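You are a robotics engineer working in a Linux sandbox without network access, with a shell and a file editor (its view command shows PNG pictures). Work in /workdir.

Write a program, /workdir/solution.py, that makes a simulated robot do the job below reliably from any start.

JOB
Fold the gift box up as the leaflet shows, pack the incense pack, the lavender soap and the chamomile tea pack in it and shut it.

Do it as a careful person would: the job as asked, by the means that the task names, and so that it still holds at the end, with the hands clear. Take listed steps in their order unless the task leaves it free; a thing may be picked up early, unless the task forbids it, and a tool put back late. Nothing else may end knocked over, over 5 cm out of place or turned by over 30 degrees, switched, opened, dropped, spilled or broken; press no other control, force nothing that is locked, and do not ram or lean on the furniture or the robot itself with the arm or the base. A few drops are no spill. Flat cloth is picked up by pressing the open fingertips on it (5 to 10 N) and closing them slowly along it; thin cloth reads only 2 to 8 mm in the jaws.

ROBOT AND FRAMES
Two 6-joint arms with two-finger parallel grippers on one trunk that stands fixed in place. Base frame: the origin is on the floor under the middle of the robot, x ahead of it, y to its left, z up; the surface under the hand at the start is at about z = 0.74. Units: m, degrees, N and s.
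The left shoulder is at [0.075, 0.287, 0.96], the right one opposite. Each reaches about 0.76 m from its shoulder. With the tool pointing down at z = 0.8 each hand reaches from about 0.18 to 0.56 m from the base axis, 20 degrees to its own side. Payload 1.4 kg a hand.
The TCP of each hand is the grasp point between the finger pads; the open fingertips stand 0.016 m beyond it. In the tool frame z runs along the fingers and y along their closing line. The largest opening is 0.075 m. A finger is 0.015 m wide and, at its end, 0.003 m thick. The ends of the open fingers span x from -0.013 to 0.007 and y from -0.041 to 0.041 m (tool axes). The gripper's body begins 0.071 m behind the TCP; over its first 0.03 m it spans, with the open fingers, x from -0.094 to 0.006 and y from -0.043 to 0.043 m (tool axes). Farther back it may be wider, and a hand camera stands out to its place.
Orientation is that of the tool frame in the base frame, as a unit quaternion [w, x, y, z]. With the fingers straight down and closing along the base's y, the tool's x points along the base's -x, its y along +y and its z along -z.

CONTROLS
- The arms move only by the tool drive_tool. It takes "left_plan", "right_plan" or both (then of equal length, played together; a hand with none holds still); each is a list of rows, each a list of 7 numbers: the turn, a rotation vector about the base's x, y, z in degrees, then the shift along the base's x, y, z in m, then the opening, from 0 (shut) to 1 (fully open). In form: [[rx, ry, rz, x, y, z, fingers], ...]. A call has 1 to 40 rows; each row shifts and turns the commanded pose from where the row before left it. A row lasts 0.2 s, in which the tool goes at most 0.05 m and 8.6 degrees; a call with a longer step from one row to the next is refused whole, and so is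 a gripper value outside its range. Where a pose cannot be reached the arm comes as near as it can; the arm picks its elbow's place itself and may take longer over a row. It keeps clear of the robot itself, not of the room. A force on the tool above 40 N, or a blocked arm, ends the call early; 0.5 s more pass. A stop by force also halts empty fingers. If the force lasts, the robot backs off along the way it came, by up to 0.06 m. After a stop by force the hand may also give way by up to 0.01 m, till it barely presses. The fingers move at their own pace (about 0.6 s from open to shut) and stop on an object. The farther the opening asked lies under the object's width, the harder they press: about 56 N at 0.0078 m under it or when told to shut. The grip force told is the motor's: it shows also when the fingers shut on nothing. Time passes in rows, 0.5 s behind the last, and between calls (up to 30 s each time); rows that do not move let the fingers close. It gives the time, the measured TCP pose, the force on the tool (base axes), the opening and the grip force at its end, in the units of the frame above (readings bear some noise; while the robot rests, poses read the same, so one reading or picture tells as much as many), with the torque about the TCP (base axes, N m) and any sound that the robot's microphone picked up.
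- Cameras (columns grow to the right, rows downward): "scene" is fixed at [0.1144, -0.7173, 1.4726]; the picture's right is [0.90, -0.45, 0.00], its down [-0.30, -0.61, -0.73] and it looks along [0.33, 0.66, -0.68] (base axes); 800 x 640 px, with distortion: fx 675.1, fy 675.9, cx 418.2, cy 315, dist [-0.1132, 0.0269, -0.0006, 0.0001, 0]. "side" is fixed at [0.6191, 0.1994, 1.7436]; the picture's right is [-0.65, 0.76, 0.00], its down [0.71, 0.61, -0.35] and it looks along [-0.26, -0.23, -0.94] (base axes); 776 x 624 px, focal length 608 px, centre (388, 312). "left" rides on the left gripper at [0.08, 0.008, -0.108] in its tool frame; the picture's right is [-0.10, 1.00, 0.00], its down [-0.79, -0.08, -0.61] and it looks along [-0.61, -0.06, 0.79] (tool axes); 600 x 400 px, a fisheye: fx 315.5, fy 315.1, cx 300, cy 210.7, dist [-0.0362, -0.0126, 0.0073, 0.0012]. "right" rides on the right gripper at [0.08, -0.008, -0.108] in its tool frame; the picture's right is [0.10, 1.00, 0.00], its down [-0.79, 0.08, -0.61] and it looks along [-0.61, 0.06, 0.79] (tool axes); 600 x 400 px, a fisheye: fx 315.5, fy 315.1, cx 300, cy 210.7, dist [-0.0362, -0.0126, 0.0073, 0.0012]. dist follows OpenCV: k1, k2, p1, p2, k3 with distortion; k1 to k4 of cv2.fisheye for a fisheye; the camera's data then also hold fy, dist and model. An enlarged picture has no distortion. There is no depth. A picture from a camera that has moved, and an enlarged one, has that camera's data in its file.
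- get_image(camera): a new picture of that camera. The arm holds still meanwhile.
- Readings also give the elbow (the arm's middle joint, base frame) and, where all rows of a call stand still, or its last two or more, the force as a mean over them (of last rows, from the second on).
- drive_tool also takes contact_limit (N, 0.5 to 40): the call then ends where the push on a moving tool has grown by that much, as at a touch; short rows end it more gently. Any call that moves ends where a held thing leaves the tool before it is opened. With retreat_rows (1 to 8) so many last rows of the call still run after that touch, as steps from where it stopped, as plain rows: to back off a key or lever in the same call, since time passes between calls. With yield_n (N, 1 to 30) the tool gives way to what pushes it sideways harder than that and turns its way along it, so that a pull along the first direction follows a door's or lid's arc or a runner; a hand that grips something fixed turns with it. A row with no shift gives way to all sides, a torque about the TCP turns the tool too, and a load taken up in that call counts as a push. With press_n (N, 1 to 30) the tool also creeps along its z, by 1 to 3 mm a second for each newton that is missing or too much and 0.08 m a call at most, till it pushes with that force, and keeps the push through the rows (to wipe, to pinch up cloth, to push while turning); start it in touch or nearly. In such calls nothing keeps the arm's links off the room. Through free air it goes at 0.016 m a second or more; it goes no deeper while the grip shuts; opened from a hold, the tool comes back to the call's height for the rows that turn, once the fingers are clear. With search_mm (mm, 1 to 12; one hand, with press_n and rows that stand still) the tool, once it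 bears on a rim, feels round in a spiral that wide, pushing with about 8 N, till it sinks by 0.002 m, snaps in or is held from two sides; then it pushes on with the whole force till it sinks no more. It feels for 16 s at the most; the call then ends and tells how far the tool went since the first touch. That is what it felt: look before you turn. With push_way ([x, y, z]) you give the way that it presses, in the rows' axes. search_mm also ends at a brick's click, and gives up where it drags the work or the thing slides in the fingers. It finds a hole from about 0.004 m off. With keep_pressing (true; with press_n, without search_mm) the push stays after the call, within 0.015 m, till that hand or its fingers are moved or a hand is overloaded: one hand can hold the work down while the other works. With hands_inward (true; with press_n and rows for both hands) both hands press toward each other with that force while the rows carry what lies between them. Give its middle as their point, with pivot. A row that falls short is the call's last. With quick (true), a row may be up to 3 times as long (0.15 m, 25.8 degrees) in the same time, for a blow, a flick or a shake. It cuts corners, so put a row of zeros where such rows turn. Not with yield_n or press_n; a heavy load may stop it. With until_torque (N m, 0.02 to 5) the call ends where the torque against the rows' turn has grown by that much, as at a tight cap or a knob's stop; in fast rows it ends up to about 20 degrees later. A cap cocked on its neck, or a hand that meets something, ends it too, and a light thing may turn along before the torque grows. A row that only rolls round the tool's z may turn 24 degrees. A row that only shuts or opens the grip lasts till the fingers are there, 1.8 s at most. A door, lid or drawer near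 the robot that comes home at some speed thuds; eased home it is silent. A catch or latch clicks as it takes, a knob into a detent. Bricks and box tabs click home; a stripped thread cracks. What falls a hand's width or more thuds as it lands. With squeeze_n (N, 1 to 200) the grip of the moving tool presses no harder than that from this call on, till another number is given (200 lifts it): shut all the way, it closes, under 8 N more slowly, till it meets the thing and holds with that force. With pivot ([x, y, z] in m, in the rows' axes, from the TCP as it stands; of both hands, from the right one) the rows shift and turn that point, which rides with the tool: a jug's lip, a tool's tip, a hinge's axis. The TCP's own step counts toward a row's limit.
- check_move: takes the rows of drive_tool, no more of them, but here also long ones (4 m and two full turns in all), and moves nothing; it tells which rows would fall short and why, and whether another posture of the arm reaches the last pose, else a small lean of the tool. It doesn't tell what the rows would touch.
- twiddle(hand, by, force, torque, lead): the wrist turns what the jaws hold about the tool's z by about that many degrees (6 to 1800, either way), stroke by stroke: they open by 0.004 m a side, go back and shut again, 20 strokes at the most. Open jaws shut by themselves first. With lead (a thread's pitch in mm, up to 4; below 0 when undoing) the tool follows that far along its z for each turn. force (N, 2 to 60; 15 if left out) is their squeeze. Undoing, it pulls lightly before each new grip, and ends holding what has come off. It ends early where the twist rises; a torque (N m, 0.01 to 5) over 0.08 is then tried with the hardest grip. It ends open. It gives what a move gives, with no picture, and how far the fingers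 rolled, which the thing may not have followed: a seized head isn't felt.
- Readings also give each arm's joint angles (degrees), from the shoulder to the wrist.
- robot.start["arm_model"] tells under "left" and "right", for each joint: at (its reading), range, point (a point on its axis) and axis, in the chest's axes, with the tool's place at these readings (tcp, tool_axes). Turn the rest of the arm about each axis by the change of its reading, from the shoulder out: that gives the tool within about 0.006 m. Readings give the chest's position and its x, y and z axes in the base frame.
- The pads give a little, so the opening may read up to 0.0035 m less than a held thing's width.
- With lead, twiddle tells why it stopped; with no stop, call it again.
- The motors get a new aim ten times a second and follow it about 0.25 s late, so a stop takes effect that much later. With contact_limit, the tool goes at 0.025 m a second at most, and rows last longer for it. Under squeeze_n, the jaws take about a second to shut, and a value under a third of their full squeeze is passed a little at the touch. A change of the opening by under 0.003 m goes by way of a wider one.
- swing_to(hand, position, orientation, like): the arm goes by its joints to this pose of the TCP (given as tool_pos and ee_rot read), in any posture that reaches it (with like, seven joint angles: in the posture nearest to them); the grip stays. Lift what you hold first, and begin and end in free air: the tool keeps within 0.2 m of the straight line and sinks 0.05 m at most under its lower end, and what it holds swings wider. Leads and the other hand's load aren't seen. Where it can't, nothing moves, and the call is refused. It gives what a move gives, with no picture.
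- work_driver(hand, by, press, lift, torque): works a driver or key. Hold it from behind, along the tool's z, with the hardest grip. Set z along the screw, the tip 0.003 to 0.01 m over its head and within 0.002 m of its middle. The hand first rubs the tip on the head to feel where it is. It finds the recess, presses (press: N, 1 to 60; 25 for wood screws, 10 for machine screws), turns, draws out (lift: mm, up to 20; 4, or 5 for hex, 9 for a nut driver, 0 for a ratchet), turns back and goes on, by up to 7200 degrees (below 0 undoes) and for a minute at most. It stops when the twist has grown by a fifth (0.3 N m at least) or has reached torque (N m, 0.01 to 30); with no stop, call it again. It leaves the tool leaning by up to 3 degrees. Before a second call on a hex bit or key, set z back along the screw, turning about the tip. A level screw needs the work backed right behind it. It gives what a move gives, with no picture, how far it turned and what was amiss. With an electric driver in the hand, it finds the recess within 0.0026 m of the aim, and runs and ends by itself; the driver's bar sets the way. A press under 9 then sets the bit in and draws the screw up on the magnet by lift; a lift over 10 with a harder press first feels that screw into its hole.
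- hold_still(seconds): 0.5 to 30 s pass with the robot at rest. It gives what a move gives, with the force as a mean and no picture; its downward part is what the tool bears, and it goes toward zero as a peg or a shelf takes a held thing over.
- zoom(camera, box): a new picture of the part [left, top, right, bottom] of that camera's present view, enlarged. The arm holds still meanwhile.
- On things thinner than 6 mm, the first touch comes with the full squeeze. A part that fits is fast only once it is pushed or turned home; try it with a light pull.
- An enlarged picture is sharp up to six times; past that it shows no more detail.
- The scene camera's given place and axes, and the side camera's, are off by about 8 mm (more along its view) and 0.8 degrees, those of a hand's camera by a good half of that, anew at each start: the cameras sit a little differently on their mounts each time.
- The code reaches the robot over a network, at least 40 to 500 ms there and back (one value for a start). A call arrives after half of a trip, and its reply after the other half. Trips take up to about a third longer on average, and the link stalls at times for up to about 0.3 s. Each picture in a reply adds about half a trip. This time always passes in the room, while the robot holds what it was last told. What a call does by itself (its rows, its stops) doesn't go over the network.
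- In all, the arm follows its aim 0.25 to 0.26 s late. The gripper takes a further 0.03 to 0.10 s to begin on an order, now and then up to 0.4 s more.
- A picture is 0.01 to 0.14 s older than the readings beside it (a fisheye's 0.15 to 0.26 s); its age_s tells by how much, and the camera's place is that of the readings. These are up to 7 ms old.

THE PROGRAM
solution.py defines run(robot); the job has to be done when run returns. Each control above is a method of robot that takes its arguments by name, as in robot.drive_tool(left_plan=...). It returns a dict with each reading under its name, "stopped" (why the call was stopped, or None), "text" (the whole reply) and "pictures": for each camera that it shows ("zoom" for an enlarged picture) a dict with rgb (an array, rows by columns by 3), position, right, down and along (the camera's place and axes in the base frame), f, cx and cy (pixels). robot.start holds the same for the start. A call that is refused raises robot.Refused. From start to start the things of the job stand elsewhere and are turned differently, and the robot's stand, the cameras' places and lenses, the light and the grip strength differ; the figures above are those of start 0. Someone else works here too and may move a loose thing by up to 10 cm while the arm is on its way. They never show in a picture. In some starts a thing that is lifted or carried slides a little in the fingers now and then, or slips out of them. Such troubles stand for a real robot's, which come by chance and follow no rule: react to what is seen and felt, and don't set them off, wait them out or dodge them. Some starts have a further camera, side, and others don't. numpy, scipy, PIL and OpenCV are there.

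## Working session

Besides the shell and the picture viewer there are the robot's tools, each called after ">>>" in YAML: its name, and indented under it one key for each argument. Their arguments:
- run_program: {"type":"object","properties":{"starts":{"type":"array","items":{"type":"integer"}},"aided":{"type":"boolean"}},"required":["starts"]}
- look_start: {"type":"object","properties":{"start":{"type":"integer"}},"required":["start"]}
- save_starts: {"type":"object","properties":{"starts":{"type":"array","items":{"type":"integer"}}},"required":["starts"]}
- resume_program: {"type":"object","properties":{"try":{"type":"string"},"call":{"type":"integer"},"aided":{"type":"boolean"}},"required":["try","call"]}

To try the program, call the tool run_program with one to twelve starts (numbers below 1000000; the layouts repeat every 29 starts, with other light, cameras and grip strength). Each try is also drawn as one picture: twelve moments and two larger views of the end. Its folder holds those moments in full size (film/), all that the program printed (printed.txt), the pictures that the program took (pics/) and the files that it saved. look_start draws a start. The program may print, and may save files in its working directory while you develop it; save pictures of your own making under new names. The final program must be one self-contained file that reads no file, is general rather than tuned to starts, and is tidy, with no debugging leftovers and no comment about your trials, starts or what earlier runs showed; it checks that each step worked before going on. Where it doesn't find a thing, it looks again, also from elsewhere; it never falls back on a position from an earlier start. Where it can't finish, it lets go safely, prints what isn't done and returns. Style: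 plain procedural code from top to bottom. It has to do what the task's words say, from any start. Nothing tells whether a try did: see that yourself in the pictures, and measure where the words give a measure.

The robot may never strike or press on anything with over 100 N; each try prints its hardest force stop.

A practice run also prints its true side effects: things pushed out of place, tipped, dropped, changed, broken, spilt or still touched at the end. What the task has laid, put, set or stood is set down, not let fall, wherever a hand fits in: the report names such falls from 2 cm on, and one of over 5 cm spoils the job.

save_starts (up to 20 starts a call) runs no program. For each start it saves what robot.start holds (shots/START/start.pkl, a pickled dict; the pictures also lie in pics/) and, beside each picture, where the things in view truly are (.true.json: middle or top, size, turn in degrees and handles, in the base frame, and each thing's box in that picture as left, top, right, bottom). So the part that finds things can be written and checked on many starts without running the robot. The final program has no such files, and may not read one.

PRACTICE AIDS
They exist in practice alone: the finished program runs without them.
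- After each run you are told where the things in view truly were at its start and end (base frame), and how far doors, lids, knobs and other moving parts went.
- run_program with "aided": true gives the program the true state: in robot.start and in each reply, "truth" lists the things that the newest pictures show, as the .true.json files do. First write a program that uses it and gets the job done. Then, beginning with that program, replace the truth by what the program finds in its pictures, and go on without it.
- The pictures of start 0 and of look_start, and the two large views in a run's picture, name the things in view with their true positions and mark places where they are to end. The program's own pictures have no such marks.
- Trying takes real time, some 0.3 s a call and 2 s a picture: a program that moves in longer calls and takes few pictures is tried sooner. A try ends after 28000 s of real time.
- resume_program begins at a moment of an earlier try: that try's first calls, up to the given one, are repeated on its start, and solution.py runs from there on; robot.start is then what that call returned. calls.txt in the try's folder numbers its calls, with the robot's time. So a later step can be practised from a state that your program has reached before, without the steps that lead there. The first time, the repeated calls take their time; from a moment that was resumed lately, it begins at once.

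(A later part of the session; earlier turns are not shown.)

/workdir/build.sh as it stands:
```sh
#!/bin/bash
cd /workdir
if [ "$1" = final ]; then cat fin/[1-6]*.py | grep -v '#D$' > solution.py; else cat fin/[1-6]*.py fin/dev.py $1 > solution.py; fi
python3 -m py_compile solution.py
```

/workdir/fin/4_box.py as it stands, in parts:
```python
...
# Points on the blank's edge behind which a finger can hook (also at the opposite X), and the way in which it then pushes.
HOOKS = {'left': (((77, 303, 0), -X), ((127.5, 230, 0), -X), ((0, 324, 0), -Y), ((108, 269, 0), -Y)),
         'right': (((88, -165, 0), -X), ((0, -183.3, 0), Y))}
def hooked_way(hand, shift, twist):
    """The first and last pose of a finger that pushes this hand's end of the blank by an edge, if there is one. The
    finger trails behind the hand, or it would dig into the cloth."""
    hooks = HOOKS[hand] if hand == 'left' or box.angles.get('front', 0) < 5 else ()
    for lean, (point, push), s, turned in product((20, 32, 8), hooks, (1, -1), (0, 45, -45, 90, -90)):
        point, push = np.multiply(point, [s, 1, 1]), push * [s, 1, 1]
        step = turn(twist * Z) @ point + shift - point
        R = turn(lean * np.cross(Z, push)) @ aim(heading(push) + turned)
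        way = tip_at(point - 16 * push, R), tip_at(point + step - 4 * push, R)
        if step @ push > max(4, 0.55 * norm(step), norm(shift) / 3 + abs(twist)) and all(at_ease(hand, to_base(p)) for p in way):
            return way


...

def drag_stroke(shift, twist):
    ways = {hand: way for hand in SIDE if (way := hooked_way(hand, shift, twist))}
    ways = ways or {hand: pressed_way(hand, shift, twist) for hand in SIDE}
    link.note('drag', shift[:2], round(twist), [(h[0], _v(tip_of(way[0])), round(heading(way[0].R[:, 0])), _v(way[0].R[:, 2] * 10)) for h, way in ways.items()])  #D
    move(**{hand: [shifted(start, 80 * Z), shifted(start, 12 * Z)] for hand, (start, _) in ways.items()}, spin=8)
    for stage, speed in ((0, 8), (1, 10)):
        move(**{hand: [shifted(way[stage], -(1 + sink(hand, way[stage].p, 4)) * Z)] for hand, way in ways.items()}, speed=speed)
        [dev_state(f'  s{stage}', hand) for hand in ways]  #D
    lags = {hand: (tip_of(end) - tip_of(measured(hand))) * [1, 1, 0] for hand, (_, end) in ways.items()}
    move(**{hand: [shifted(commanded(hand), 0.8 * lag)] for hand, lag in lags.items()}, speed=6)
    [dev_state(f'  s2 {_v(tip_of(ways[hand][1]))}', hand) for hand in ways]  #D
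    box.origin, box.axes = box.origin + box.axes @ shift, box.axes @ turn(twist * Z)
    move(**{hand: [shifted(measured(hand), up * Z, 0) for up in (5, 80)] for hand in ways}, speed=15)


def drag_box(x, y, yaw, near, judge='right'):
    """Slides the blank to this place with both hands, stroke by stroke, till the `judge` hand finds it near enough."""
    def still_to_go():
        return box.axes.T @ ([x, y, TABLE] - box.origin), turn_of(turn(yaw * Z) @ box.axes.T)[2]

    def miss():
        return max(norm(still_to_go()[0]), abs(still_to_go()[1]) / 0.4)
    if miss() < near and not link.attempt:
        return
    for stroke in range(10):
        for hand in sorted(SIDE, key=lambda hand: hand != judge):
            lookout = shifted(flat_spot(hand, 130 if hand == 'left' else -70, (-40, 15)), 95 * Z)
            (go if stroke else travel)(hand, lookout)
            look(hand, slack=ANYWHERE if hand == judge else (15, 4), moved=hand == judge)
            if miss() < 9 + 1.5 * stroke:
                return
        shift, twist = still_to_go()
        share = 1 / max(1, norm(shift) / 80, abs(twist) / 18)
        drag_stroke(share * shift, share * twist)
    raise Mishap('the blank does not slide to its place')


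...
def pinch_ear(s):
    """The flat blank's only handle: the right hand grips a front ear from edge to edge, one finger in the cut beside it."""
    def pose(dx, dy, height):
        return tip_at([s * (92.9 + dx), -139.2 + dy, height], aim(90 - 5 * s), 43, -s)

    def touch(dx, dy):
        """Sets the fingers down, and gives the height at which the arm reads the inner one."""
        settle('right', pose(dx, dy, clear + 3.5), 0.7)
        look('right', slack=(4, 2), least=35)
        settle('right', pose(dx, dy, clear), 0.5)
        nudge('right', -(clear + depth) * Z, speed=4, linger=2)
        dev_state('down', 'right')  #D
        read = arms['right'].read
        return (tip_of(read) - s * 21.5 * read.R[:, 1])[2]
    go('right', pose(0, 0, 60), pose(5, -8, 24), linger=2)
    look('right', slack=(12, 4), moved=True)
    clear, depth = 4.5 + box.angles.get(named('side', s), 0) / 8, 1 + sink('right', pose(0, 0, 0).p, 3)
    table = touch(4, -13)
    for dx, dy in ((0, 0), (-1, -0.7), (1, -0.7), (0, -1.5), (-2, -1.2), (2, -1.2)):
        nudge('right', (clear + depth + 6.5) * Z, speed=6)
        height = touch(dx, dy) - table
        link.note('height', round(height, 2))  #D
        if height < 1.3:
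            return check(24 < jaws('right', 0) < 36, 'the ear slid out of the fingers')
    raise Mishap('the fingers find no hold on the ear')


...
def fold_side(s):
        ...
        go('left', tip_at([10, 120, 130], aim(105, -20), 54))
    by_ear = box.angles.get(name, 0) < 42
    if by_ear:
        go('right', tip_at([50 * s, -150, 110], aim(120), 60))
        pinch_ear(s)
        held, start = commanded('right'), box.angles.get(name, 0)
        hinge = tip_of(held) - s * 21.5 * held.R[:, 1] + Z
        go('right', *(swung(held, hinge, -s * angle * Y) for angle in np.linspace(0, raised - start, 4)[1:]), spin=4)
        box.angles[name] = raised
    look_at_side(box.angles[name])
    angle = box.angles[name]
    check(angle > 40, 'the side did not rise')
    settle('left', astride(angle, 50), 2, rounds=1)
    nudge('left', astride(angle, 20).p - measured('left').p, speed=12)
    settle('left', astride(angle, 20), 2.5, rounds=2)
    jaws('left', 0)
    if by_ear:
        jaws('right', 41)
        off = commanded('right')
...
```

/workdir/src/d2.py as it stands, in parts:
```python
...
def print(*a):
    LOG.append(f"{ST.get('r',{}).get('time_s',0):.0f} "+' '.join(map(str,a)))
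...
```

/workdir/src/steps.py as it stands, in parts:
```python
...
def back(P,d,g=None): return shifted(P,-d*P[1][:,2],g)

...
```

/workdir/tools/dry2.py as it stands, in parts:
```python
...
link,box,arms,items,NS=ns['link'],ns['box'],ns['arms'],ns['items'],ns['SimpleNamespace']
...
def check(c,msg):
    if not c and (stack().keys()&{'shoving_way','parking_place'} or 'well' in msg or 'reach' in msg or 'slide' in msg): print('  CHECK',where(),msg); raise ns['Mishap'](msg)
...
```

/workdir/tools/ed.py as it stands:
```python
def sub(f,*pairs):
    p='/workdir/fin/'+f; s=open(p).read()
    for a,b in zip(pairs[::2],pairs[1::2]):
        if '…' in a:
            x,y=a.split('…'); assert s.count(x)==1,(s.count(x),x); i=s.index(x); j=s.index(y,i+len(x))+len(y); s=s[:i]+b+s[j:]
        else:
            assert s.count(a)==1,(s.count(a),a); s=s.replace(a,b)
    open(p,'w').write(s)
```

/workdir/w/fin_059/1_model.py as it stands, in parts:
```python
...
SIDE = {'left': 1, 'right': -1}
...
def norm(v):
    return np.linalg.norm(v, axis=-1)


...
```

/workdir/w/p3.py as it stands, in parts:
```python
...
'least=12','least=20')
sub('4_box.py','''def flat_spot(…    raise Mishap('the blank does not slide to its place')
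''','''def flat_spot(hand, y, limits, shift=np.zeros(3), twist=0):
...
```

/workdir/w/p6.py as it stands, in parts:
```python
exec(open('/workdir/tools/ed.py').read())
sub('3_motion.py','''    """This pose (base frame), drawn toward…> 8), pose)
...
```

```bash
cd /workdir && cat runs/062_start2/log.txt | cut -c1-170 | head -70; echo ------; cat runs/062_start6/log.txt | cut -c1-170 | sed -n '20,140p'
```

```text
0 == find the blank 0
9 find_box [6422, 6414, 6216, 6213] est 234,-29,16 true 264,-24,17
19 look#4 l n101 b0.00 d -30,-5,2 t -2,-3,2 est 234,-29,16 true 264,-24,17
22 contrast 24.2 [-0.8 -4.2]
22 contrast 29.2 [-4.5 -3.2]
24 look#6 l n109 b0.00 d -4,1,-1 t 1,-1,0 est 256,-17,14 true 264,-24,17
27 look#7 l n88 b0.00 d 13,4,1 t 2,-1,0 est 259,-18,14 true 264,-24,17
27 bias left [-0.7 -3.7  3.8] [np.float64(0.8), np.float64(1.5)] 7.8
27 look#8 l n91 b0.00 d 0,0,0 t 0,0,0 est 250,-25,15 true 264,-24,17
36 look#9 r n111 b0.00 d 7,1,1 t 2,-2,-1 est 269,-23,18 true 264,-24,17
39 contrast 25.4 [16.   1.8]
39 contrast 24.4 [16.8  3.8]
41 look#11 r n107 b0.00 d -2,6,-1 t 1,0,-1 est 262,-27,19 true 264,-24,17
44 look#12 r n122 b0.00 d 7,-4,1 t -1,-1,0 est 266,-32,19 true 264,-24,17
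44 bias right [ 3.  -1.2 -2.7] [np.float64(0.5), np.float64(1.5)] 2.2
44 look#13 r n127 b0.00 d 0,0,0 t 0,0,0 est 259,-30,19 true 264,-24,17
57 item#17 survey incense q0.74 at 607,-345,750,21 inbox 237,-400,10 err -10,-3,0,-1
57 item#17 survey lavende q0.88 at 479,297,750,0 inbox 296,252,10 err -5,-2,0,2
57 item#17 survey chamomi q0.79 at 357,343,750,51 inbox 192,330,10 err -2,-11,0,1
57 == clear the incense pack out of the way 0
57 == clear the lavender soap out of the way 0
62 item#18 near lavende q0.85 at 485,296,749,-1 inbox 301,250,9 err 1,-3,-1,1
64 item#19 near lavende q0.91 at 486,298,747,178 inbox 303,251,7 err 2,-1,-3,0
68 grasp l w74.9 tip 303,251,4 e 4,0,4 F 0,0,0 | 
72 jaws l w46.0 tip 301,251,1 e 2,0,0 F -1,-1,0 | 
80 jaws l w55.7 tip 328,319,8 e 1,-1,1 F -1,1,0 | 
81 item#20 near lavende q0.88 at 492,367,749,189 inbox 328,316,9 err 1,-3,-1,1
85 == clear the chamomile tea pack out of the way 0
90 item#21 near chamomi q0.75 at 359,345,747,51 inbox 194,332,7 err 0,-9,-3,1
91 item#22 near chamomi q0.81 at 358,349,748,51 inbox 194,336,8 err -1,-5,-2,1
96 grasp l w75.0 tip 195,337,4 e 2,-1,2 F 1,0,0 | 
99 jaws l w48.6 tip 195,337,4 e 2,0,2 F 0,0,0 | 
107 jaws l w58.8 tip 185,361,5 e 3,0,2 F 1,0,-1 | 
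109 item#23 near chamomi q0.84 at 344,366,746,193 inbox 186,357,6 err 1,-7,-4,0
112 == fold the far side up 0
116 look#24 l n115 b0.00 d -3,-12,0 t 0,0,-2 est 267,-29,16 true 264,-24,17
116 >> right(row 11: the arm would meet the other arm; short by 0.004 m and 0.0 degrees)
122 look#25 r n121 b0.00 d 10,14,0 t 0,0,2 est 269,-15,18 true 264,-24,17
122 drag [ 33.9 -72.5] -3 [('l', '108,285,0', -137, '0,3,-9')]
128   s0 l w0.0 tip 112,283,4 e 4,-2,7 F -1,0,8 | 
131   s1 l w0.0 tip 134,224,6 e -18,27,10 F -2,5,4 | 
133   s2 154,195,0 l w0.0 tip 149,198,6 e -19,24,10 F -2,4,4 | 
135 >> left (row 10: the arm would meet the other arm; short by 0.004 m and 3.0 degrees)
138 >> left (row 1: the arm would meet the other arm; short by 0.011 m and 6.0 degrees)
138 >> left (row 1: the arm would meet the other arm; short by 0.011 m and 6.0 degrees)
139 >> left (row 1: the arm would meet the other arm; short by 0.011 m and 6.0 degrees)
140 !! the arm cannot follow its path
140 == fold the far side up 1
159 find_box [5346, 5350] est 248,-38,14 true 261,-43,14
165 look#30 r n124 b0.00 d -14,17,1 t 0,-1,1 est 248,-38,14 true 261,-43,14
174 look#31 l n116 b0.00 d 0,-18,1 t 0,0,-2 est 268,-52,13 true 261,-43,14
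174 >> right(row 9: the arm would meet the other arm; short by 0.013 m and 1.0 degrees)
179 look#32 r n119 b0.00 d 10,13,1 t 0,0,2 est 268,-34,15 true 261,-43,14
179 drag [ 47.9 -64.1] 0 [('l', '108,285,0', -137, '0,3,-9'), ('r', '-104,-165,0', 90, '-3,0,-9')]
185   s0 l w0.0 tip 109,282,5 e 1,-2,8 F -1,0,6 | 
185   s0 r w0.0 tip -103,-165,4 e 1,0,7 F 0,-1,10 | 
188   s1 l w0.0 tip 134,235,7 e -22,25,11 F -4,5,4 | 
188   s1 r w0.0 tip -62,-219,5 e -16,9,7 F -3,3,3 | 
190   s2 157,208,0 l w0.0 tip 150,213,7 e -25,25,11 F -4,4,3 | 
190   s2 -45,-229,0 r w0.0 tip -50,-227,5 e -18,9,8 F -3,1,2 | 
196 look#33 l n132 b0.00 d 51,-49,-1 t 0,0,2 est 331,-83,15 true 260,-56,12
196 >> right(row 15: the arm would meet the other arm; short by 0.004 m and 3.0 degrees)
196 >> the right forearm leant on something, up to 5 N
201 >> right(row 1: the arm would meet the other arm; short by 0.011 m and 5.0 degrees)
202 >> right(row 1: the arm would meet the other arm; short by 0.01 m and 5.0 degrees)
202 >> the right forearm leant on something, up to 5 N
202 >> right(row 1: the arm would meet the other arm; short by 0.009 m and 5.0 degrees)
203 !! the arm cannot follow its path
203 == fold the far side up 2
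222 find_box [8018, 8013] est 252,-56,12 true 260,-56,12
------
58 == clear the incense pack out of the way 0
58 == clear the lavender soap out of the way 0
64 item#18 near lavende q0.93 at 224,352,749,107 inbox 89,416,9 err -5,5,-1,0
66 item#19 near lavende q0.88 at 225,350,749,107 inbox 90,414,9 err -4,3,-1,0
69 grasp l w74.8 tip 90,414,11 e 3,1,1 F 1,0,1 | 
73 jaws l w46.8 tip 89,414,10 e 3,2,0 F 0,0,1 | 
83 jaws l w56.9 tip 232,443,12 e 4,1,0 F 1,1,0 | 
84 item#20 near lavende q0.80 at 345,436,750,26 inbox 233,446,10 err -1,5,0,-1
88 == clear the chamomile tea pack out of the way 0
88 == fold the far side up 0
92 look#21 l n167 b0.00 d -1,6,0 t 0,0,2 est 306,-66,23 true 309,-69,22
97 look#22 r n151 b0.00 d -5,-8,1 t 0,0,-2 est 306,-73,22 true 309,-69,22
97 drag [ 25.7 -29.7] -7 [('l', '108,285,0', -137, '0,3,-9')]
103   s0 l w0.0 tip 111,283,1 e 3,-2,5 F -2,0,5 | 
105   s1 l w0.0 tip 152,244,1 e -12,14,6 F -2,3,2 | 
107   s2 165,229,0 l w0.0 tip 164,231,1 e -9,14,6 F -1,3,3 | 
113 look#23 l n165 b0.00 d 39,-22,-1 t 0,0,-4 est 341,-91,15 true 310,-77,20
115 look#24 r n154 b0.00 d -1,-1,0 t 0,0,0 est 307,-82,19 true 310,-77,20
115 drag [ 28.8 -20. ] -4 [('r', '-104,-165,0', 90, '-3,0,-9')]
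121   s0 r w0.0 tip -103,-165,0 e 1,0,3 F 0,-1,4 | 
123   s1 r w0.0 tip -83,-174,1 e -7,3,4 F -1,1,3 | 
124   s2 -76,-178,0 r w0.0 tip -78,-177,2 e -8,4,5 F -2,1,2 | 
127 look#25 l n169 b0.00 d 36,-22,1 t 0,0,-6 est 341,-91,15 true 317,-76,22
132 look#26 r n154 b0.00 d 1,0,0 t 0,0,0 est 314,-81,21 true 317,-76,22
132 drag [ 20.9 -19.5] -6 [('l', '108,285,0', -137, '0,3,-9')]
138   s0 l w0.0 tip 113,283,1 e 5,-2,5 F -1,0,4 | 
140   s1 l w0.0 tip 144,257,1 e -14,16,5 F -4,2,3 | 
142   s2 158,240,0 l w0.0 tip 160,241,1 e -9,14,6 F -2,3,3 | 
148 look#27 l n169 b0.00 d 35,-18,0 t 0,0,-5 est 341,-91,15 true 318,-80,21
150 look#28 r n155 b0.00 d -1,2,0 t 0,0,0 est 314,-84,20 true 318,-80,21
150 drag [ 22.8 -15.5] -5 [('l', '60,215,0', 130, '1,-1,-10'), ('r', '-37,-160,0', -170, '1,0,-10')]
155   s0 l w0.0 tip 64,214,3 e 4,-1,7 F -1,1,6 | 
155   s0 r w0.0 tip -36,-161,3 e 1,-1,7 F 0,0,7 | 
157   s1 l w0.0 tip 87,205,2 e -26,18,7 F -5,3,7 | 
157   s1 r w0.0 tip -34,-167,2 e -13,15,7 F -3,3,9 | 
159   s2 114,187,0 l w0.0 tip 115,187,2 e -20,14,8 F -4,3,8 | 
159   s2 -21,-182,0 r w0.0 tip -21,-181,2 e -11,13,7 F -4,3,8 | 
162 look#29 l n186 b0.00 d 2,2,0 t 0,0,-2 est 341,-91,15 true 346,-89,17
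171 look#30 r n71 b0.00 d -1,1,0 t -1,1,0 est 343,-93,17 true 346,-89,17
175 look#31 r n63 b0.00 d 0,-1,0 t 0,0,0 est 344,-90,18 true 346,-89,17
180 down r w43.1 tip 120,-154,1 e 3,-1,7 F -2,0,3 | 
184 look#32 r n67 b0.01 d 0,-1,0 t 0,0,0 est 344,-90,18 true 346,-89,17
189 down r w43.1 tip 114,-141,0 e 2,-2,8 F -3,0,4 | 
189 height -0.11
191 jaws r w0.1 tip 116,-141,1 e 4,-1,8 F 0,-1,4 | 
191 !! the ear slid out of the fingers
191 == fold the far side up 1
212 find_box [6190, 6189] est 343,-93,24 true 347,-94,24
217 look#37 r n159 b0.00 d -2,-2,1 t 1,0,0 est 343,-93,24 true 347,-94,24
225 look#38 l n178 b0.00 d -1,8,0 t 0,0,1 est 344,-91,25 true 347,-94,24
230 look#39 r n163 b0.00 d -4,-6,1 t 0,0,-1 est 345,-98,23 true 347,-94,24
230 drag [-0.7  8.2] -8 [('r', '104,-165,0', -180, '3,0,-9')]
234   s0 r w0.1 tip 107,-167,3 e 3,-2,12 F -3,1,6 | 
236   s1 r w0.1 tip 96,-170,5 e 28,-2,12 F 3,0,2 | 
238   s2 67,-168,0 r w0.1 tip 71,-169,5 e 26,-3,12 F 5,0,2 | 
241 look#40 l n182 b0.00 d 22,1,0 t 0,0,-4 est 341,-91,15 true 331,-94,19
244 look#41 r n161 b0.00 d 1,-1,0 t 0,0,0 est 330,-97,19 true 331,-94,19
244 drag [12.7  2.3] -4 [('l', '70,300,0', 131, '1,-1,-10'), ('r', '-37,-160,0', -169, '1,0,-10')]
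249   s0 l w0.0 tip 76,300,3 e 6,1,6 F -2,1,8 | 
249   s0 r w0.1 tip -36,-162,3 e 2,-2,7 F -2,0,7 | 
251   s1 l w0.0 tip 90,302,2 e -25,6,6 F -4,0,8 | 
251   s1 r w0.1 tip -34,-156,3 e -2,-11,7 F -4,-2,9 | 
252   s2 117,296,0 l w0.0 tip 109,299,-1 e -27,8,4 F -5,2,5 | 
252   s2 -32,-144,0 r w0.1 tip -33,-153,3 e -3,-17,7 F -3,-3,8 | 
257 look#42 l n184 b0.00 d 12,0,0 t 0,0,-2 est 341,-91,15 true 336,-90,17
263 look#43 l n124 b0.00 d -3,-1,0 t 0,0,0 side-0(0) side+-0(0) est 333,-94,17 true 336,-90,17
272 look#44 r n73 b0.00 d -4,1,0 t -1,0,0 est 333,-94,17 true 336,-90,17
275 look#45 r n64 b0.00 d 0,-1,-1 t 0,0,0 est 335,-90,18 true 336,-90,17
281 down r w43.1 tip 118,-155,1 e 3,-2,9 F -3,1,5 | 
285 look#46 r n67 b0.01 d 0,-1,0 t 0,0,0 est 335,-90,18 true 336,-90,17
290 down r w42.6 tip 114,-141,1 e 3,-3,10 F -3,0,4 | 
290 height 0.26
292 jaws r w32.1 tip 117,-141,1 e 7,-3,10 F 1,0,3 | 
292 STOP stopped in row 12 (right hand): the held thing left the tool; the commanded
299 look#47 l n82 b0.01 d -16,7,-1 t -1,-1,-2 side--1(0) side+41(10) est 335,-90,18 true 343,-95,25
305 jaws l w0.0 tip 116,43,18 e 2,0,2 F 0,2,0 | side+10
306 jaws r w41.7 tip 116,-142,27 e 12,-3,17 F 1,0,3 | 
310 !! the fingers missed the side
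310 == fold the far side up 2
330 find_box [8883, 8881] est 338,-92,25 true 343,-95,24
334 look#52 r n91 b0.01 d -3,6,4 t -1,-2,1 est 338,-92,25 true 343,-95,24
343 look#53 l n153 b0.01 d 4,1,0 t 0,0,0 est 345,-97,24 true 343,-95,24
348 look#54 r n131 b0.01 d -4,-7,1 t 1,0,-1 est 341,-99,24 true 343,-95,24
348 drag [2.9 7.5] -9 [('r', '104,-165,0', -180, '3,0,-9')]
352   s0 r w0.1 tip 106,-166,4 e 2,-1,12 F -2,1,6 | 
354   s1 r w0.1 tip 93,-171,5 e 23,-2,12 F 4,1,2 | 
356   s2 69,-169,0 r w0.1 tip 75,-172,5 e 24,-4,12 F 4,-1,2 | 
359 look#55 l n165 b0.00 d 26,3,0 t 0,0,-5 est 341,-91,15 true 330,-97,21
362 look#56 r n128 b0.02 d 0,-1,-1 t 0,0,0 est 329,-100,20 true 330,-97,21
362 drag [14.3  4.4] -5 [('l', '15,160,0', 130, '1,-1,-10'), ('r', '-15,-160,0', -170, '1,0,-10')]
366   s0 l w0.2 tip 16,158,4 e 1,-1,9 F -1,2,6 | 
366   s0 r w0.1 tip -12,-162,3 e 3,-2,7 F -2,0,5 | 
368   s1 l w0.2 tip 40,162,3 e -16,-2,9 F -3,1,5 | 
368   s1 r w0.1 tip -10,-153,3 e 4,-12,7 F 1,-3,3 | 
370   s2 58,164,0 l w0.2 tip 55,164,3 e -16,-1,9 F -3,1,6 | 
370   s2 -15,-140,0 r w0.1 tip -10,-146,3 e 8,-15,7 F 1,-2,5 | 
373 look#57 l n166 b0.01 d 4,-2,0 t 0,0,-1 est 341,-91,15 true 341,-86,17
379 look#58 l n115 b0.00 d -2,1,0 t 0,0,0 side--0(0) side+7(10) est 339,-90,16 true 341,-86,17
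388 look#59 r n60 b0.00 d -3,1,-1 t -2,1,0 est 339,-90,16 true 341,-86,17
392 look#60 r n57 b0.00 d 0,1,0 t -1,0,0 est 339,-86,17 true 341,-86,17
397 down r w43.1 tip 121,-155,0 e 3,-1,6 F -1,0,3 | 
401 look#61 r n57 b0.01 d -1,-1,0 t -1,0,0 est 339,-86,17 true 341,-86,17
407 down r w43.2 tip 116,-142,0 e 3,-2,6 F 3,-1,0 | 
407 height 0.55
408 jaws r w32.7 tip 116,-141,0 e 3,-1,6 F 2,1,2 | 
415 look#62 l n98 b0.00 d -14,6,0 t 0,0,4 side-1(0) side+52(63) est 339,-86,17 true 358,-75,13
420 jaws l w2.2 tip 105,42,21 e -1,1,3 F 1,-1,1 | side+65 ear+-3
422 jaws r w41.0 tip 116,-143,23 e 10,-3,11 F 1,-1,1 | 
425 look#63 l n85 b0.00 d 6,2,-1 t 0,0,1 side+68(66) est 349,-83,17 true 357,-78,14
443 dwell l w2.3 tip 79,33,19 e 5,-9,16 F 0,1,3 | side+149 back2 ear+-33 rear+-33
449 jaws l w40.2 tip 93,41,22 e 1,-1,1 F 0,1,0 | side+88 back-0 ear+-16 rear+-16
451 look#64 l n122 b0.00 d -1,0,-2 t 0,0,0 side-1(1) side+84(88) est 371,-100,-1 true 372,-99,-1
451 == fold the near side up 0
457 look#65 r n77 b0.00 d 0,-2,0 t 2,1,-1 est 372,-100,-1 true 372,-99,-1
460 look#66 r n66 b0.00 d 0,0,1 t 0,0,0 est 369,-94,0 true 372,-99,-1
465 down r w43.0 tip -116,-154,0 e 3,1,5 F -1,-2,6 | 
468 look#67 r n70 b0.00 d 0,-1,0 t 0,0,0 est 369,-94,0 true 372,-99,-1
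473 down r w43.2 tip -113,-141,0 e 2,0,4 F -1,-1,5 | 
473 height -0.05
475 jaws r w33.0 tip -113,-141,0 e 2,0,4 F -1,0,7 | 
481 look#68 l n99 b0.01 d -2,8,-1 t 0,-1,1 side+84(88) side-47(50) est 369,-94,0 true 373,-98,0
```

```bash
cd /workdir && python3 - <<'E'
import glob,re
for f in sorted(glob.glob('runs/0[56]*_start*/log.txt')):
    if f<'runs/057': continue
    L=open(f).read().split('\n')
    for i,l in enumerate(L):
        if ' down r' in l:
            nxt=[x for x in L[i+1:i+5]]
            j=[k for k,x in enumerate(nxt[:2]) if 'jaws r' in x]
            if j:
                k=j[0]
                print(f[5:17],l[l.find('tip'):l.find('F')],nxt[0][4:] if k else '', nxt[k].split()[3], nxt[k][nxt[k].find('tip'):nxt[k].find('e ')],'|', re.sub(r'look.* t \S+','',nxt[k+1])[4:60], '|' if 'STOP' not in nxt[k+1] else re.sub(r'look.* t \S+','',nxt[k+2])[4:40])
E
```

```text
057_start13/ tip 116,-141,2 e 0,-3,11   w0.0 tip 115,-141,2  | jaws r w42.9 tip 116,-141,4 e 0,-4,12 F 0,0,1 |  |
057_start13/ tip 113,-142,2 e -2,-4,12   w0.1 tip 118,-142,2  | jaws r w42.3 tip 119,-142,4 e 3,-4,13 F 2,0,0 |  |
057_start13/ tip 116,-141,-1 e -1,-4,9   w32.1 tip 116,-141,-1  |  side-0(0) side+51(54) est 350,-103,15 true 367,-99,15 |
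057_start13/ tip -113,-140,2 e -1,1,2   w0.0 tip -113,-141,0  | jaws r w42.9 tip -125,-142,1 e -12,-1,1 F -1,-1,6 |  |
057_start13/ tip -114,-141,0 e 1,0,0   w32.4 tip -118,-141,0  |  side+85(89) side-48(49) est 368,-97,-1 true 375,-100,35 |
057_start5/l tip 114,-141,0 e 2,-2,9   w32.5 tip 117,-141,0  |  side-0(0) side+54(53) est 352,-91,10 true 342,-104,18 |
057_start5/l tip -114,-141,0 e 0,0,1   w32.8 tip -112,-140,0  |  side+84(88) side-50(50) est 379,-104,-4 true 375,-95,-2 |
058_start0/l tip 115,-141,0 e 2,-1,8  drop 2.38 w32.3 tip 117,-141,-1  |  side-0(0) side+60(51) est 364,-83,18 true 347,-97,26 |
058_start0/l tip -115,-141,1 e 1,-1,4  drop 2.84 w0.1 tip -108,-140,0  | !! the ear slid out of the fingers |
058_start0/l tip -114,-141,0 e 3,-1,2  drop 2.67 w31.9 tip -112,-141,0  |  side+85(87) side-46(49) est 371,-109,0 true 357,-95,5 |
058_start11/ tip 116,-142,0 e 1,-1,8  drop 2.58 w32.2 tip 113,-141,-1  |  side--0(0) side+54(55) est 344,-95,16 true 354,-97,17 |
058_start11/ tip -113,-141,0 e 0,-1,2  drop 1.8 w32.4 tip -116,-141,0  |  side+85(88) side-52(46) est 372,-101,2 true 378,-101,2 |
058_start6/l tip 115,-141,1 e 3,-2,9  drop 2.36 w31.9 tip 117,-142,1  |  side-0(0) side+51(54) est 343,-102,18 true 359,-95,16 |
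058_start6/l tip -114,-141,2 e -2,1,2  drop 2.74 w32.1 tip -111,-141,2  | STOP stopped in row 10 (right hand): the held thing left  side+85(89) side-42(2) est 364,-94,
058_start6/l tip -113,-142,1 e 2,-1,6  drop 2.07 w31.7 tip -112,-141,1  |  side+85(89) side-50(52) est 360,-94,0 true 366,-100,-2 |
058_start7/l tip 114,-141,0 e 0,-1,9  drop 2.35 w32.5 tip 117,-142,0  |  side--1(0) side+51(52) est 355,-99,16 true 359,-101,17 |
058_start7/l tip -113,-141,1 e -1,-1,2  drop 1.72 w32.1 tip -116,-141,1  |  side+86(89) side-48(51) est 374,-94,2 true 373,-94,1 |
059_start10/ tip 115,-142,0 e 3,-1,7  drop 2.89 w31.9 tip 116,-142,1  | >> left (row 7: the arm can't take that pose from this p |
059_start10/ tip 113,-141,10 e 0,0,5  drop 2.54 w0.1 tip 119,-141,9  | !! the ear slid out of the fingers |
059_start10/ tip 113,-141,8 e 0,-3,6  drop 3.22 w0.2 tip 117,-141,3  | !! the ear slid out of the fingers |
059_start10/ tip 114,-141,8 e 0,-6,6  drop 2.76 w0.0 tip 117,-140,4  | !! the ear slid out of the fingers |
059_start13/ tip 115,-142,0 e 4,-2,10  drop 2.76 w32.1 tip 115,-142,0  | >> taken |
059_start13/ tip -114,-142,-1 e 5,-2,3  drop 2.71 w32.8 tip -111,-142,-1  | >> taken |
059_start2/l tip 115,-142,0 e 3,-1,9  drop 2.6 w32.5 tip 117,-142,0  | >> taken |
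059_start2/l tip -114,-141,1 e 3,-1,3  drop 2.44 w33.3 tip -112,-140,1  | >> taken |
059_start4/l tip 115,-141,1 e 3,1,9  drop 2.75 w32.4 tip 116,-141,1  | >> taken |
059_start4/l tip -114,-141,2 e -1,0,3  drop 2.48 w32.5 tip -110,-141,1  | >> taken |
059_start7/l tip 115,-142,0 e 2,-1,9  drop 2.79 w31.9 tip 117,-142,1  | >> taken |
059_start7/l tip -114,-141,0 e 1,0,2  drop 2.67 w32.7 tip -112,-141,0  | >> taken |
059_start8/l tip 114,-141,0 e 2,-1,10  drop 2.89 w33.2 tip 114,-140,0  | >> taken |
059_start8/l tip -114,-140,0 e 2,-1,0  drop 2.72 w32.5 tip -114,-140,0  | >> taken |
061_start10/ tip 115,-141,0 e 3,0,8  drop 2.65 w32.2 tip 115,-141,0  |  side--0(0) side+51(52) est 350,-85,17 true 355,-87,17 |
061_start10/ tip 114,-142,-1 e 4,-1,7  drop 4.4 w31.5 tip 112,-142,-1  |  side--1(0) side+50(50) est 345,-82,14 true 350,-84,14 |
061_start10/ tip -115,-142,1 e 3,0,1  drop 2.82 w31.9 tip -115,-141,1  |  side+86(88) side-48(50) est 369,-93,0 true 372,-96,-2 |
061_start10/ tip -113,-141,-1 e 1,-3,1  drop 3.85 w32.2 tip -113,-141,-1  |  side+85(88) side-50(51) est 370,-91,-1 true 374,-94,-2 |
061_start13/ tip 115,-141,0 e 1,0,10  drop 3.08 w32.4 tip 113,-141,-1  |  side-1(0) side+50(54) est 350,-78,16 true 364,-75,15 |
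061_start13/ tip 113,-143,-2 e 2,-2,7  drop 4.31 w31.7 tip 112,-142,-2  |  side-1(0) side+49(49) est 338,-83,17 true 341,-84,16 |
061_start13/ tip -113,-141,-1 e 2,-3,2  drop 2.61 w32.8 tip -115,-142,-1  |  side+88(87) side-49(48) est 376,-90,-1 true 382,-92,359 |
061_start4/l tip 114,-141,0 e 5,-1,8  drop 2.85 w32.0 tip 115,-141,0  |  side--0(0) side+53(52) est 346,-69,17 true 345,-73,18 |
061_start4/l tip 115,-141,0 e 5,-3,6  drop 3.81 w30.1 tip 116,-141,0  |  side--0(0) side+53(55) est 339,-73,17 true 345,-74,18 |
061_start4/l tip -113,-141,1 e 5,-1,0  drop 2.23 w32.8 tip -116,-140,0  |  side+85(89) side-47(49) est 377,-95,1 true 381,-96,-1 |
061_start4/l tip -113,-143,-2 e 2,-3,3  drop 3.5 w31.9 tip -113,-142,-2  |  side+86(88) side-48(48) est 374,-90,0 true 374,-92,-1 |
061_start6/l tip 114,-141,1 e 2,0,8  drop 2.25 w31.7 tip 117,-141,0  |  side-1(0) side+50(53) est 335,-82,18 true 346,-82,19 |
061_start6/l tip 112,-143,-2 e 5,-3,9  drop 4.84 w31.6 tip 113,-143,-2  |  side-1(0) side+48(49) est 335,-81,17 true 343,-77,17 |
061_start6/l tip -113,-141,1 e 2,-1,3  drop 2.49 w32.7 tip -112,-141,1  |  side+85(88) side-46(48) est 369,-96,1 true 375,-100,0 |
062_start19/ tip 116,-141,-1 e 1,-3,6  height 0.06 w32.4 tip 117,-141,-1  |  side--0(1) side+53(51) est 342,-99,14 true 335,-102,18 |
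062_start19/ tip -113,-141,-1 e 0,0,1  height -0.27 w32.4 tip -115,-141,-1  |  side+87(89) side-49(50) est 377,-101,-2 true 373,-98,-2 |
062_start19/ tip -115,-141,-3 e 0,0,1  height -2.65 w1.8 tip -93,-139,14  | !! the ear slid out of the fingers |
062_start4/l tip 115,-141,1 e 3,-2,10  height 0.24 w32.6 tip 115,-141,1  |  side--0(0) side+53(52) est 359,-84,16 true 359,-86,18 |
062_start4/l tip -115,-140,1 e 0,1,3  height -0.03 w32.7 tip -114,-141,1  |  side+86(89) side-48(51) est 380,-101,0 true 381,-99,-1 |
062_start4/l tip -113,-141,-1 e 1,0,3  height 0.12 w30.3 tip -113,-141,-1  |  side+86(89) side-48(50) est 378,-91,-1 true 376,-92,-1 |
062_start6/l tip 114,-141,0 e 2,-2,8  height -0.11 w0.1 tip 116,-141,1  | !! the ear slid out of the fingers |
062_start6/l tip 114,-141,1 e 3,-3,10  height 0.26 w32.1 tip 117,-141,1  | STOP stopped in row 12 (right hand): the held thing left  side--1(0) side+41(10) est 335,-90,
062_start6/l tip 116,-142,0 e 3,-2,6  height 0.55 w32.7 tip 116,-141,0  |  side-1(0) side+52(63) est 339,-86,17 true 358,-75,13 |
062_start6/l tip -113,-141,0 e 2,0,4  height -0.05 w33.0 tip -113,-141,0  |  side+84(88) side-47(50) est 369,-94,0 true 373,-98,0 |
062_start6/l tip -115,-142,0 e 1,-3,3  height -0.15 w30.3 tip -111,-142,0  |  side+84(88) side-49(50) est 372,-90,1 true 373,-97,0 |
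```

```bash
cd /workdir && python3 - <<'E'
exec(open('tools/ed.py').read())
sub('4_box.py',
"((108, 269, 0), -Y)),", "((108, 269, 0), (-0.35, -0.94, 0))),",
"point, push = np.multiply(point, [s, 1, 1]), push * [s, 1, 1]", "point, push = np.multiply([point, push], [s, 1, 1])",
"0.55 * norm(step)", "0.75 * norm(step)",
"""def drag_stroke(shift, twist):
    ways = {hand: way for hand in SIDE if (way := hooked_way(hand, shift, twist))}""",
"""def drag_stroke(shift, twist, by_edge):
    ways = {hand: way for hand in SIDE if by_edge and (way := hooked_way(hand, shift, twist))}""",
'''till the `judge` hand finds it near enough."""''', '''till the `judge` hand finds it near enough.
    After a stroke that has gained little, the fingers try the other way: on the card instead of at its edge, or back."""''',
"""    for stroke in range(10):
        for hand in sorted""", """    by_edge, before = True, np.inf
    for stroke in range(12):
        for hand in sorted""",
"130 if hand == 'left' else -70", "185 if hand == 'left' else -115",
"        drag_stroke(share * shift, share * twist)",
"""        rest = norm(shift) + 3 * abs(twist)
        by_edge, before = by_edge == (rest < max(0.85 * before, before - 15)), rest
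        drag_stroke(share * shift, share * twist, by_edge)""",
"((0, 0), (-1, -0.7)", "((0, 1.3), (0, 0), (-1, -0.7)",
"""        box.angles[name] = raised
""", """        box.angles[name] = raised
        check(arms['right'].read.grip > 24, 'the ear slid out of the fingers')
""")
E
for s in 2 6 0 1 3 4 5 7 8 9; do UNTIL="near side" python3 tools/dry2.py $s 2>&1 | grep -v "table -[0-9] \|table [0-9] " | cut -c1-200; done
```

```text
start 2
  put lavende left [490. 370. 750.] -171
  put chamomi left [340. 370. 750.] -166
  41 /7 fold_side/drag_box/drag_stroke/ask  plate 12 ('hand3', 'plate', 'left', 4)
  42 /4 fold_side/drag_box/drag_stroke/ask  plate 11 ('hand3', 'plate', 'left', 1)
start 6
  put lavende left [340. 430. 750.] -155
start 0
  put lavende left [550. 340. 750.] -175
start 1
  put lavende left [340. 370. 750.] -166
  put chamomi left [580. 310. 750.] -179
start 3
  put incense right [ 490. -430.  750.] 163
  put lavende left [610. 370. 750.] -173
  put chamomi left [460. 370. 750.] -170
start 4
  put incense right [ 580. -370.  750.] 172
  put chamomi left [370. 370. 750.] -167
  41 /11 fold_side/drag_box/drag_stroke/ask  joints (-7, 'left', 6, [14, 75, 18, 67, 87, 37])
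start 5
  put incense right [ 580. -370.  750.] 172
  put lavende left [610. 400. 750.] -170
  put chamomi left [460. 370. 750.] -170
start 7
  put incense right [ 520. -520.  750.] 154
  put lavende left [610. 310. 750.] -179
  put chamomi left [430. 370. 750.] -169
start 8
  put incense right [ 610. -370.  750.] 173
  put lavende left [610. 310. 750.] -179
  put chamomi left [400. 370. 750.] -168
start 9
  put incense right [ 430. -490.  750.] 153
  put lavende left [430. 370. 750.] -169
  put chamomi left [610. 310. 750.] -179
```

```bash
cd /workdir && for s in 10 12 14 15 16 17 18 19 11 13; do (python3 tools/dry2.py $s skip 2>&1 | grep -v "table -[0-9] \|table [0-9] \| put " | cut -c1-200 > /tmp/d$s.txt) & if (( $(jobs -r | wc -l) >= 2 )); then wait -n; fi; done; wait; for s in 10 12 14 15 16 17 18 19 11 13; do cat /tmp/d$s.txt; done; python3 tools/dry2.py 2 retry 2>&1 | grep -v "table -[0-9] \|table [0-9] \| put " | cut -c1-200
```

```text
start 10
  48 /21 drag_box/drag_stroke/ask  plate 13 ('hand1', 'plate', 'right', 19)
  49 /4 drag_box/drag_stroke/ask  plate 13 ('hand1', 'plate', 'right', 1)
The gift box is folded, packed and shut.
  calls 103 rows 1194
start 12
The gift box is folded, packed and shut.
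  calls 107 rows 1179
start 14
  76 /26 pack/carry_in/ask  box -11 ('hand3', 'flap', 'left', 4)
The gift box is folded, packed and shut.
  calls 96 rows 1069
start 15
The gift box is folded, packed and shut.
  calls 89 rows 1013
start 16
The gift box is folded, packed and shut.
  calls 100 rows 1114
start 17
  1 /11 find_blank/survey/ask  joints (2, 'right', 0, [27, 15, 80, 86, 90, 20])
The gift box is folded, packed and shut.
  calls 107 rows 1183
start 18
The gift box is folded, packed and shut.
  calls 96 rows 1096
start 19
The gift box is folded, packed and shut.
  calls 107 rows 1224
start 11
The gift box is folded, packed and shut.
  calls 90 rows 989
start 13
The gift box is folded, packed and shut.
  calls 118 rows 1300
start 2
  69 /7 fold_side/drag_box/drag_stroke/ask  plate 12 ('hand3', 'plate', 'left', 4)
  70 /4 fold_side/drag_box/drag_stroke/ask  plate 11 ('hand3', 'plate', 'left', 0)
  274 /3 start_afresh/let_go/jaws/ask  box 7 ('f+0', 'inner', 'right', 0)
  276 /5 start_afresh/let_go/ask  box 7 ('f+0', 'inner', 'right', 0)
  299 /3 start_afresh/let_go/jaws/ask  box 7 ('f+0', 'inner', 'right', 0)
  302 /5 start_afresh/let_go/ask  box 7 ('f+0', 'inner', 'right', 0)
  325 /3 start_afresh/let_go/jaws/ask  box 7 ('f+1', 'inner', 'right', 0)
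  328 /5 start_afresh/let_go/ask  box 7 ('f+0', 'inner', 'right', 1)
  351 /3 start_afresh/let_go/jaws/ask  box 7 ('f+0', 'inner', 'right', 0)
  353 /5 start_afresh/let_go/ask  box 7 ('f+0', 'inner', 'right', 0)
The gift box is folded, packed and shut.
  calls 459 rows 5186
```

```bash
cd /workdir && ./build.sh && tail -3 solution.py | cut -c1-80
```

```text
    try: _run(robot)
    finally:
        _note('END',D.n,'calls',{k:round(v) for k,v in D.true.items()}); open('l
```

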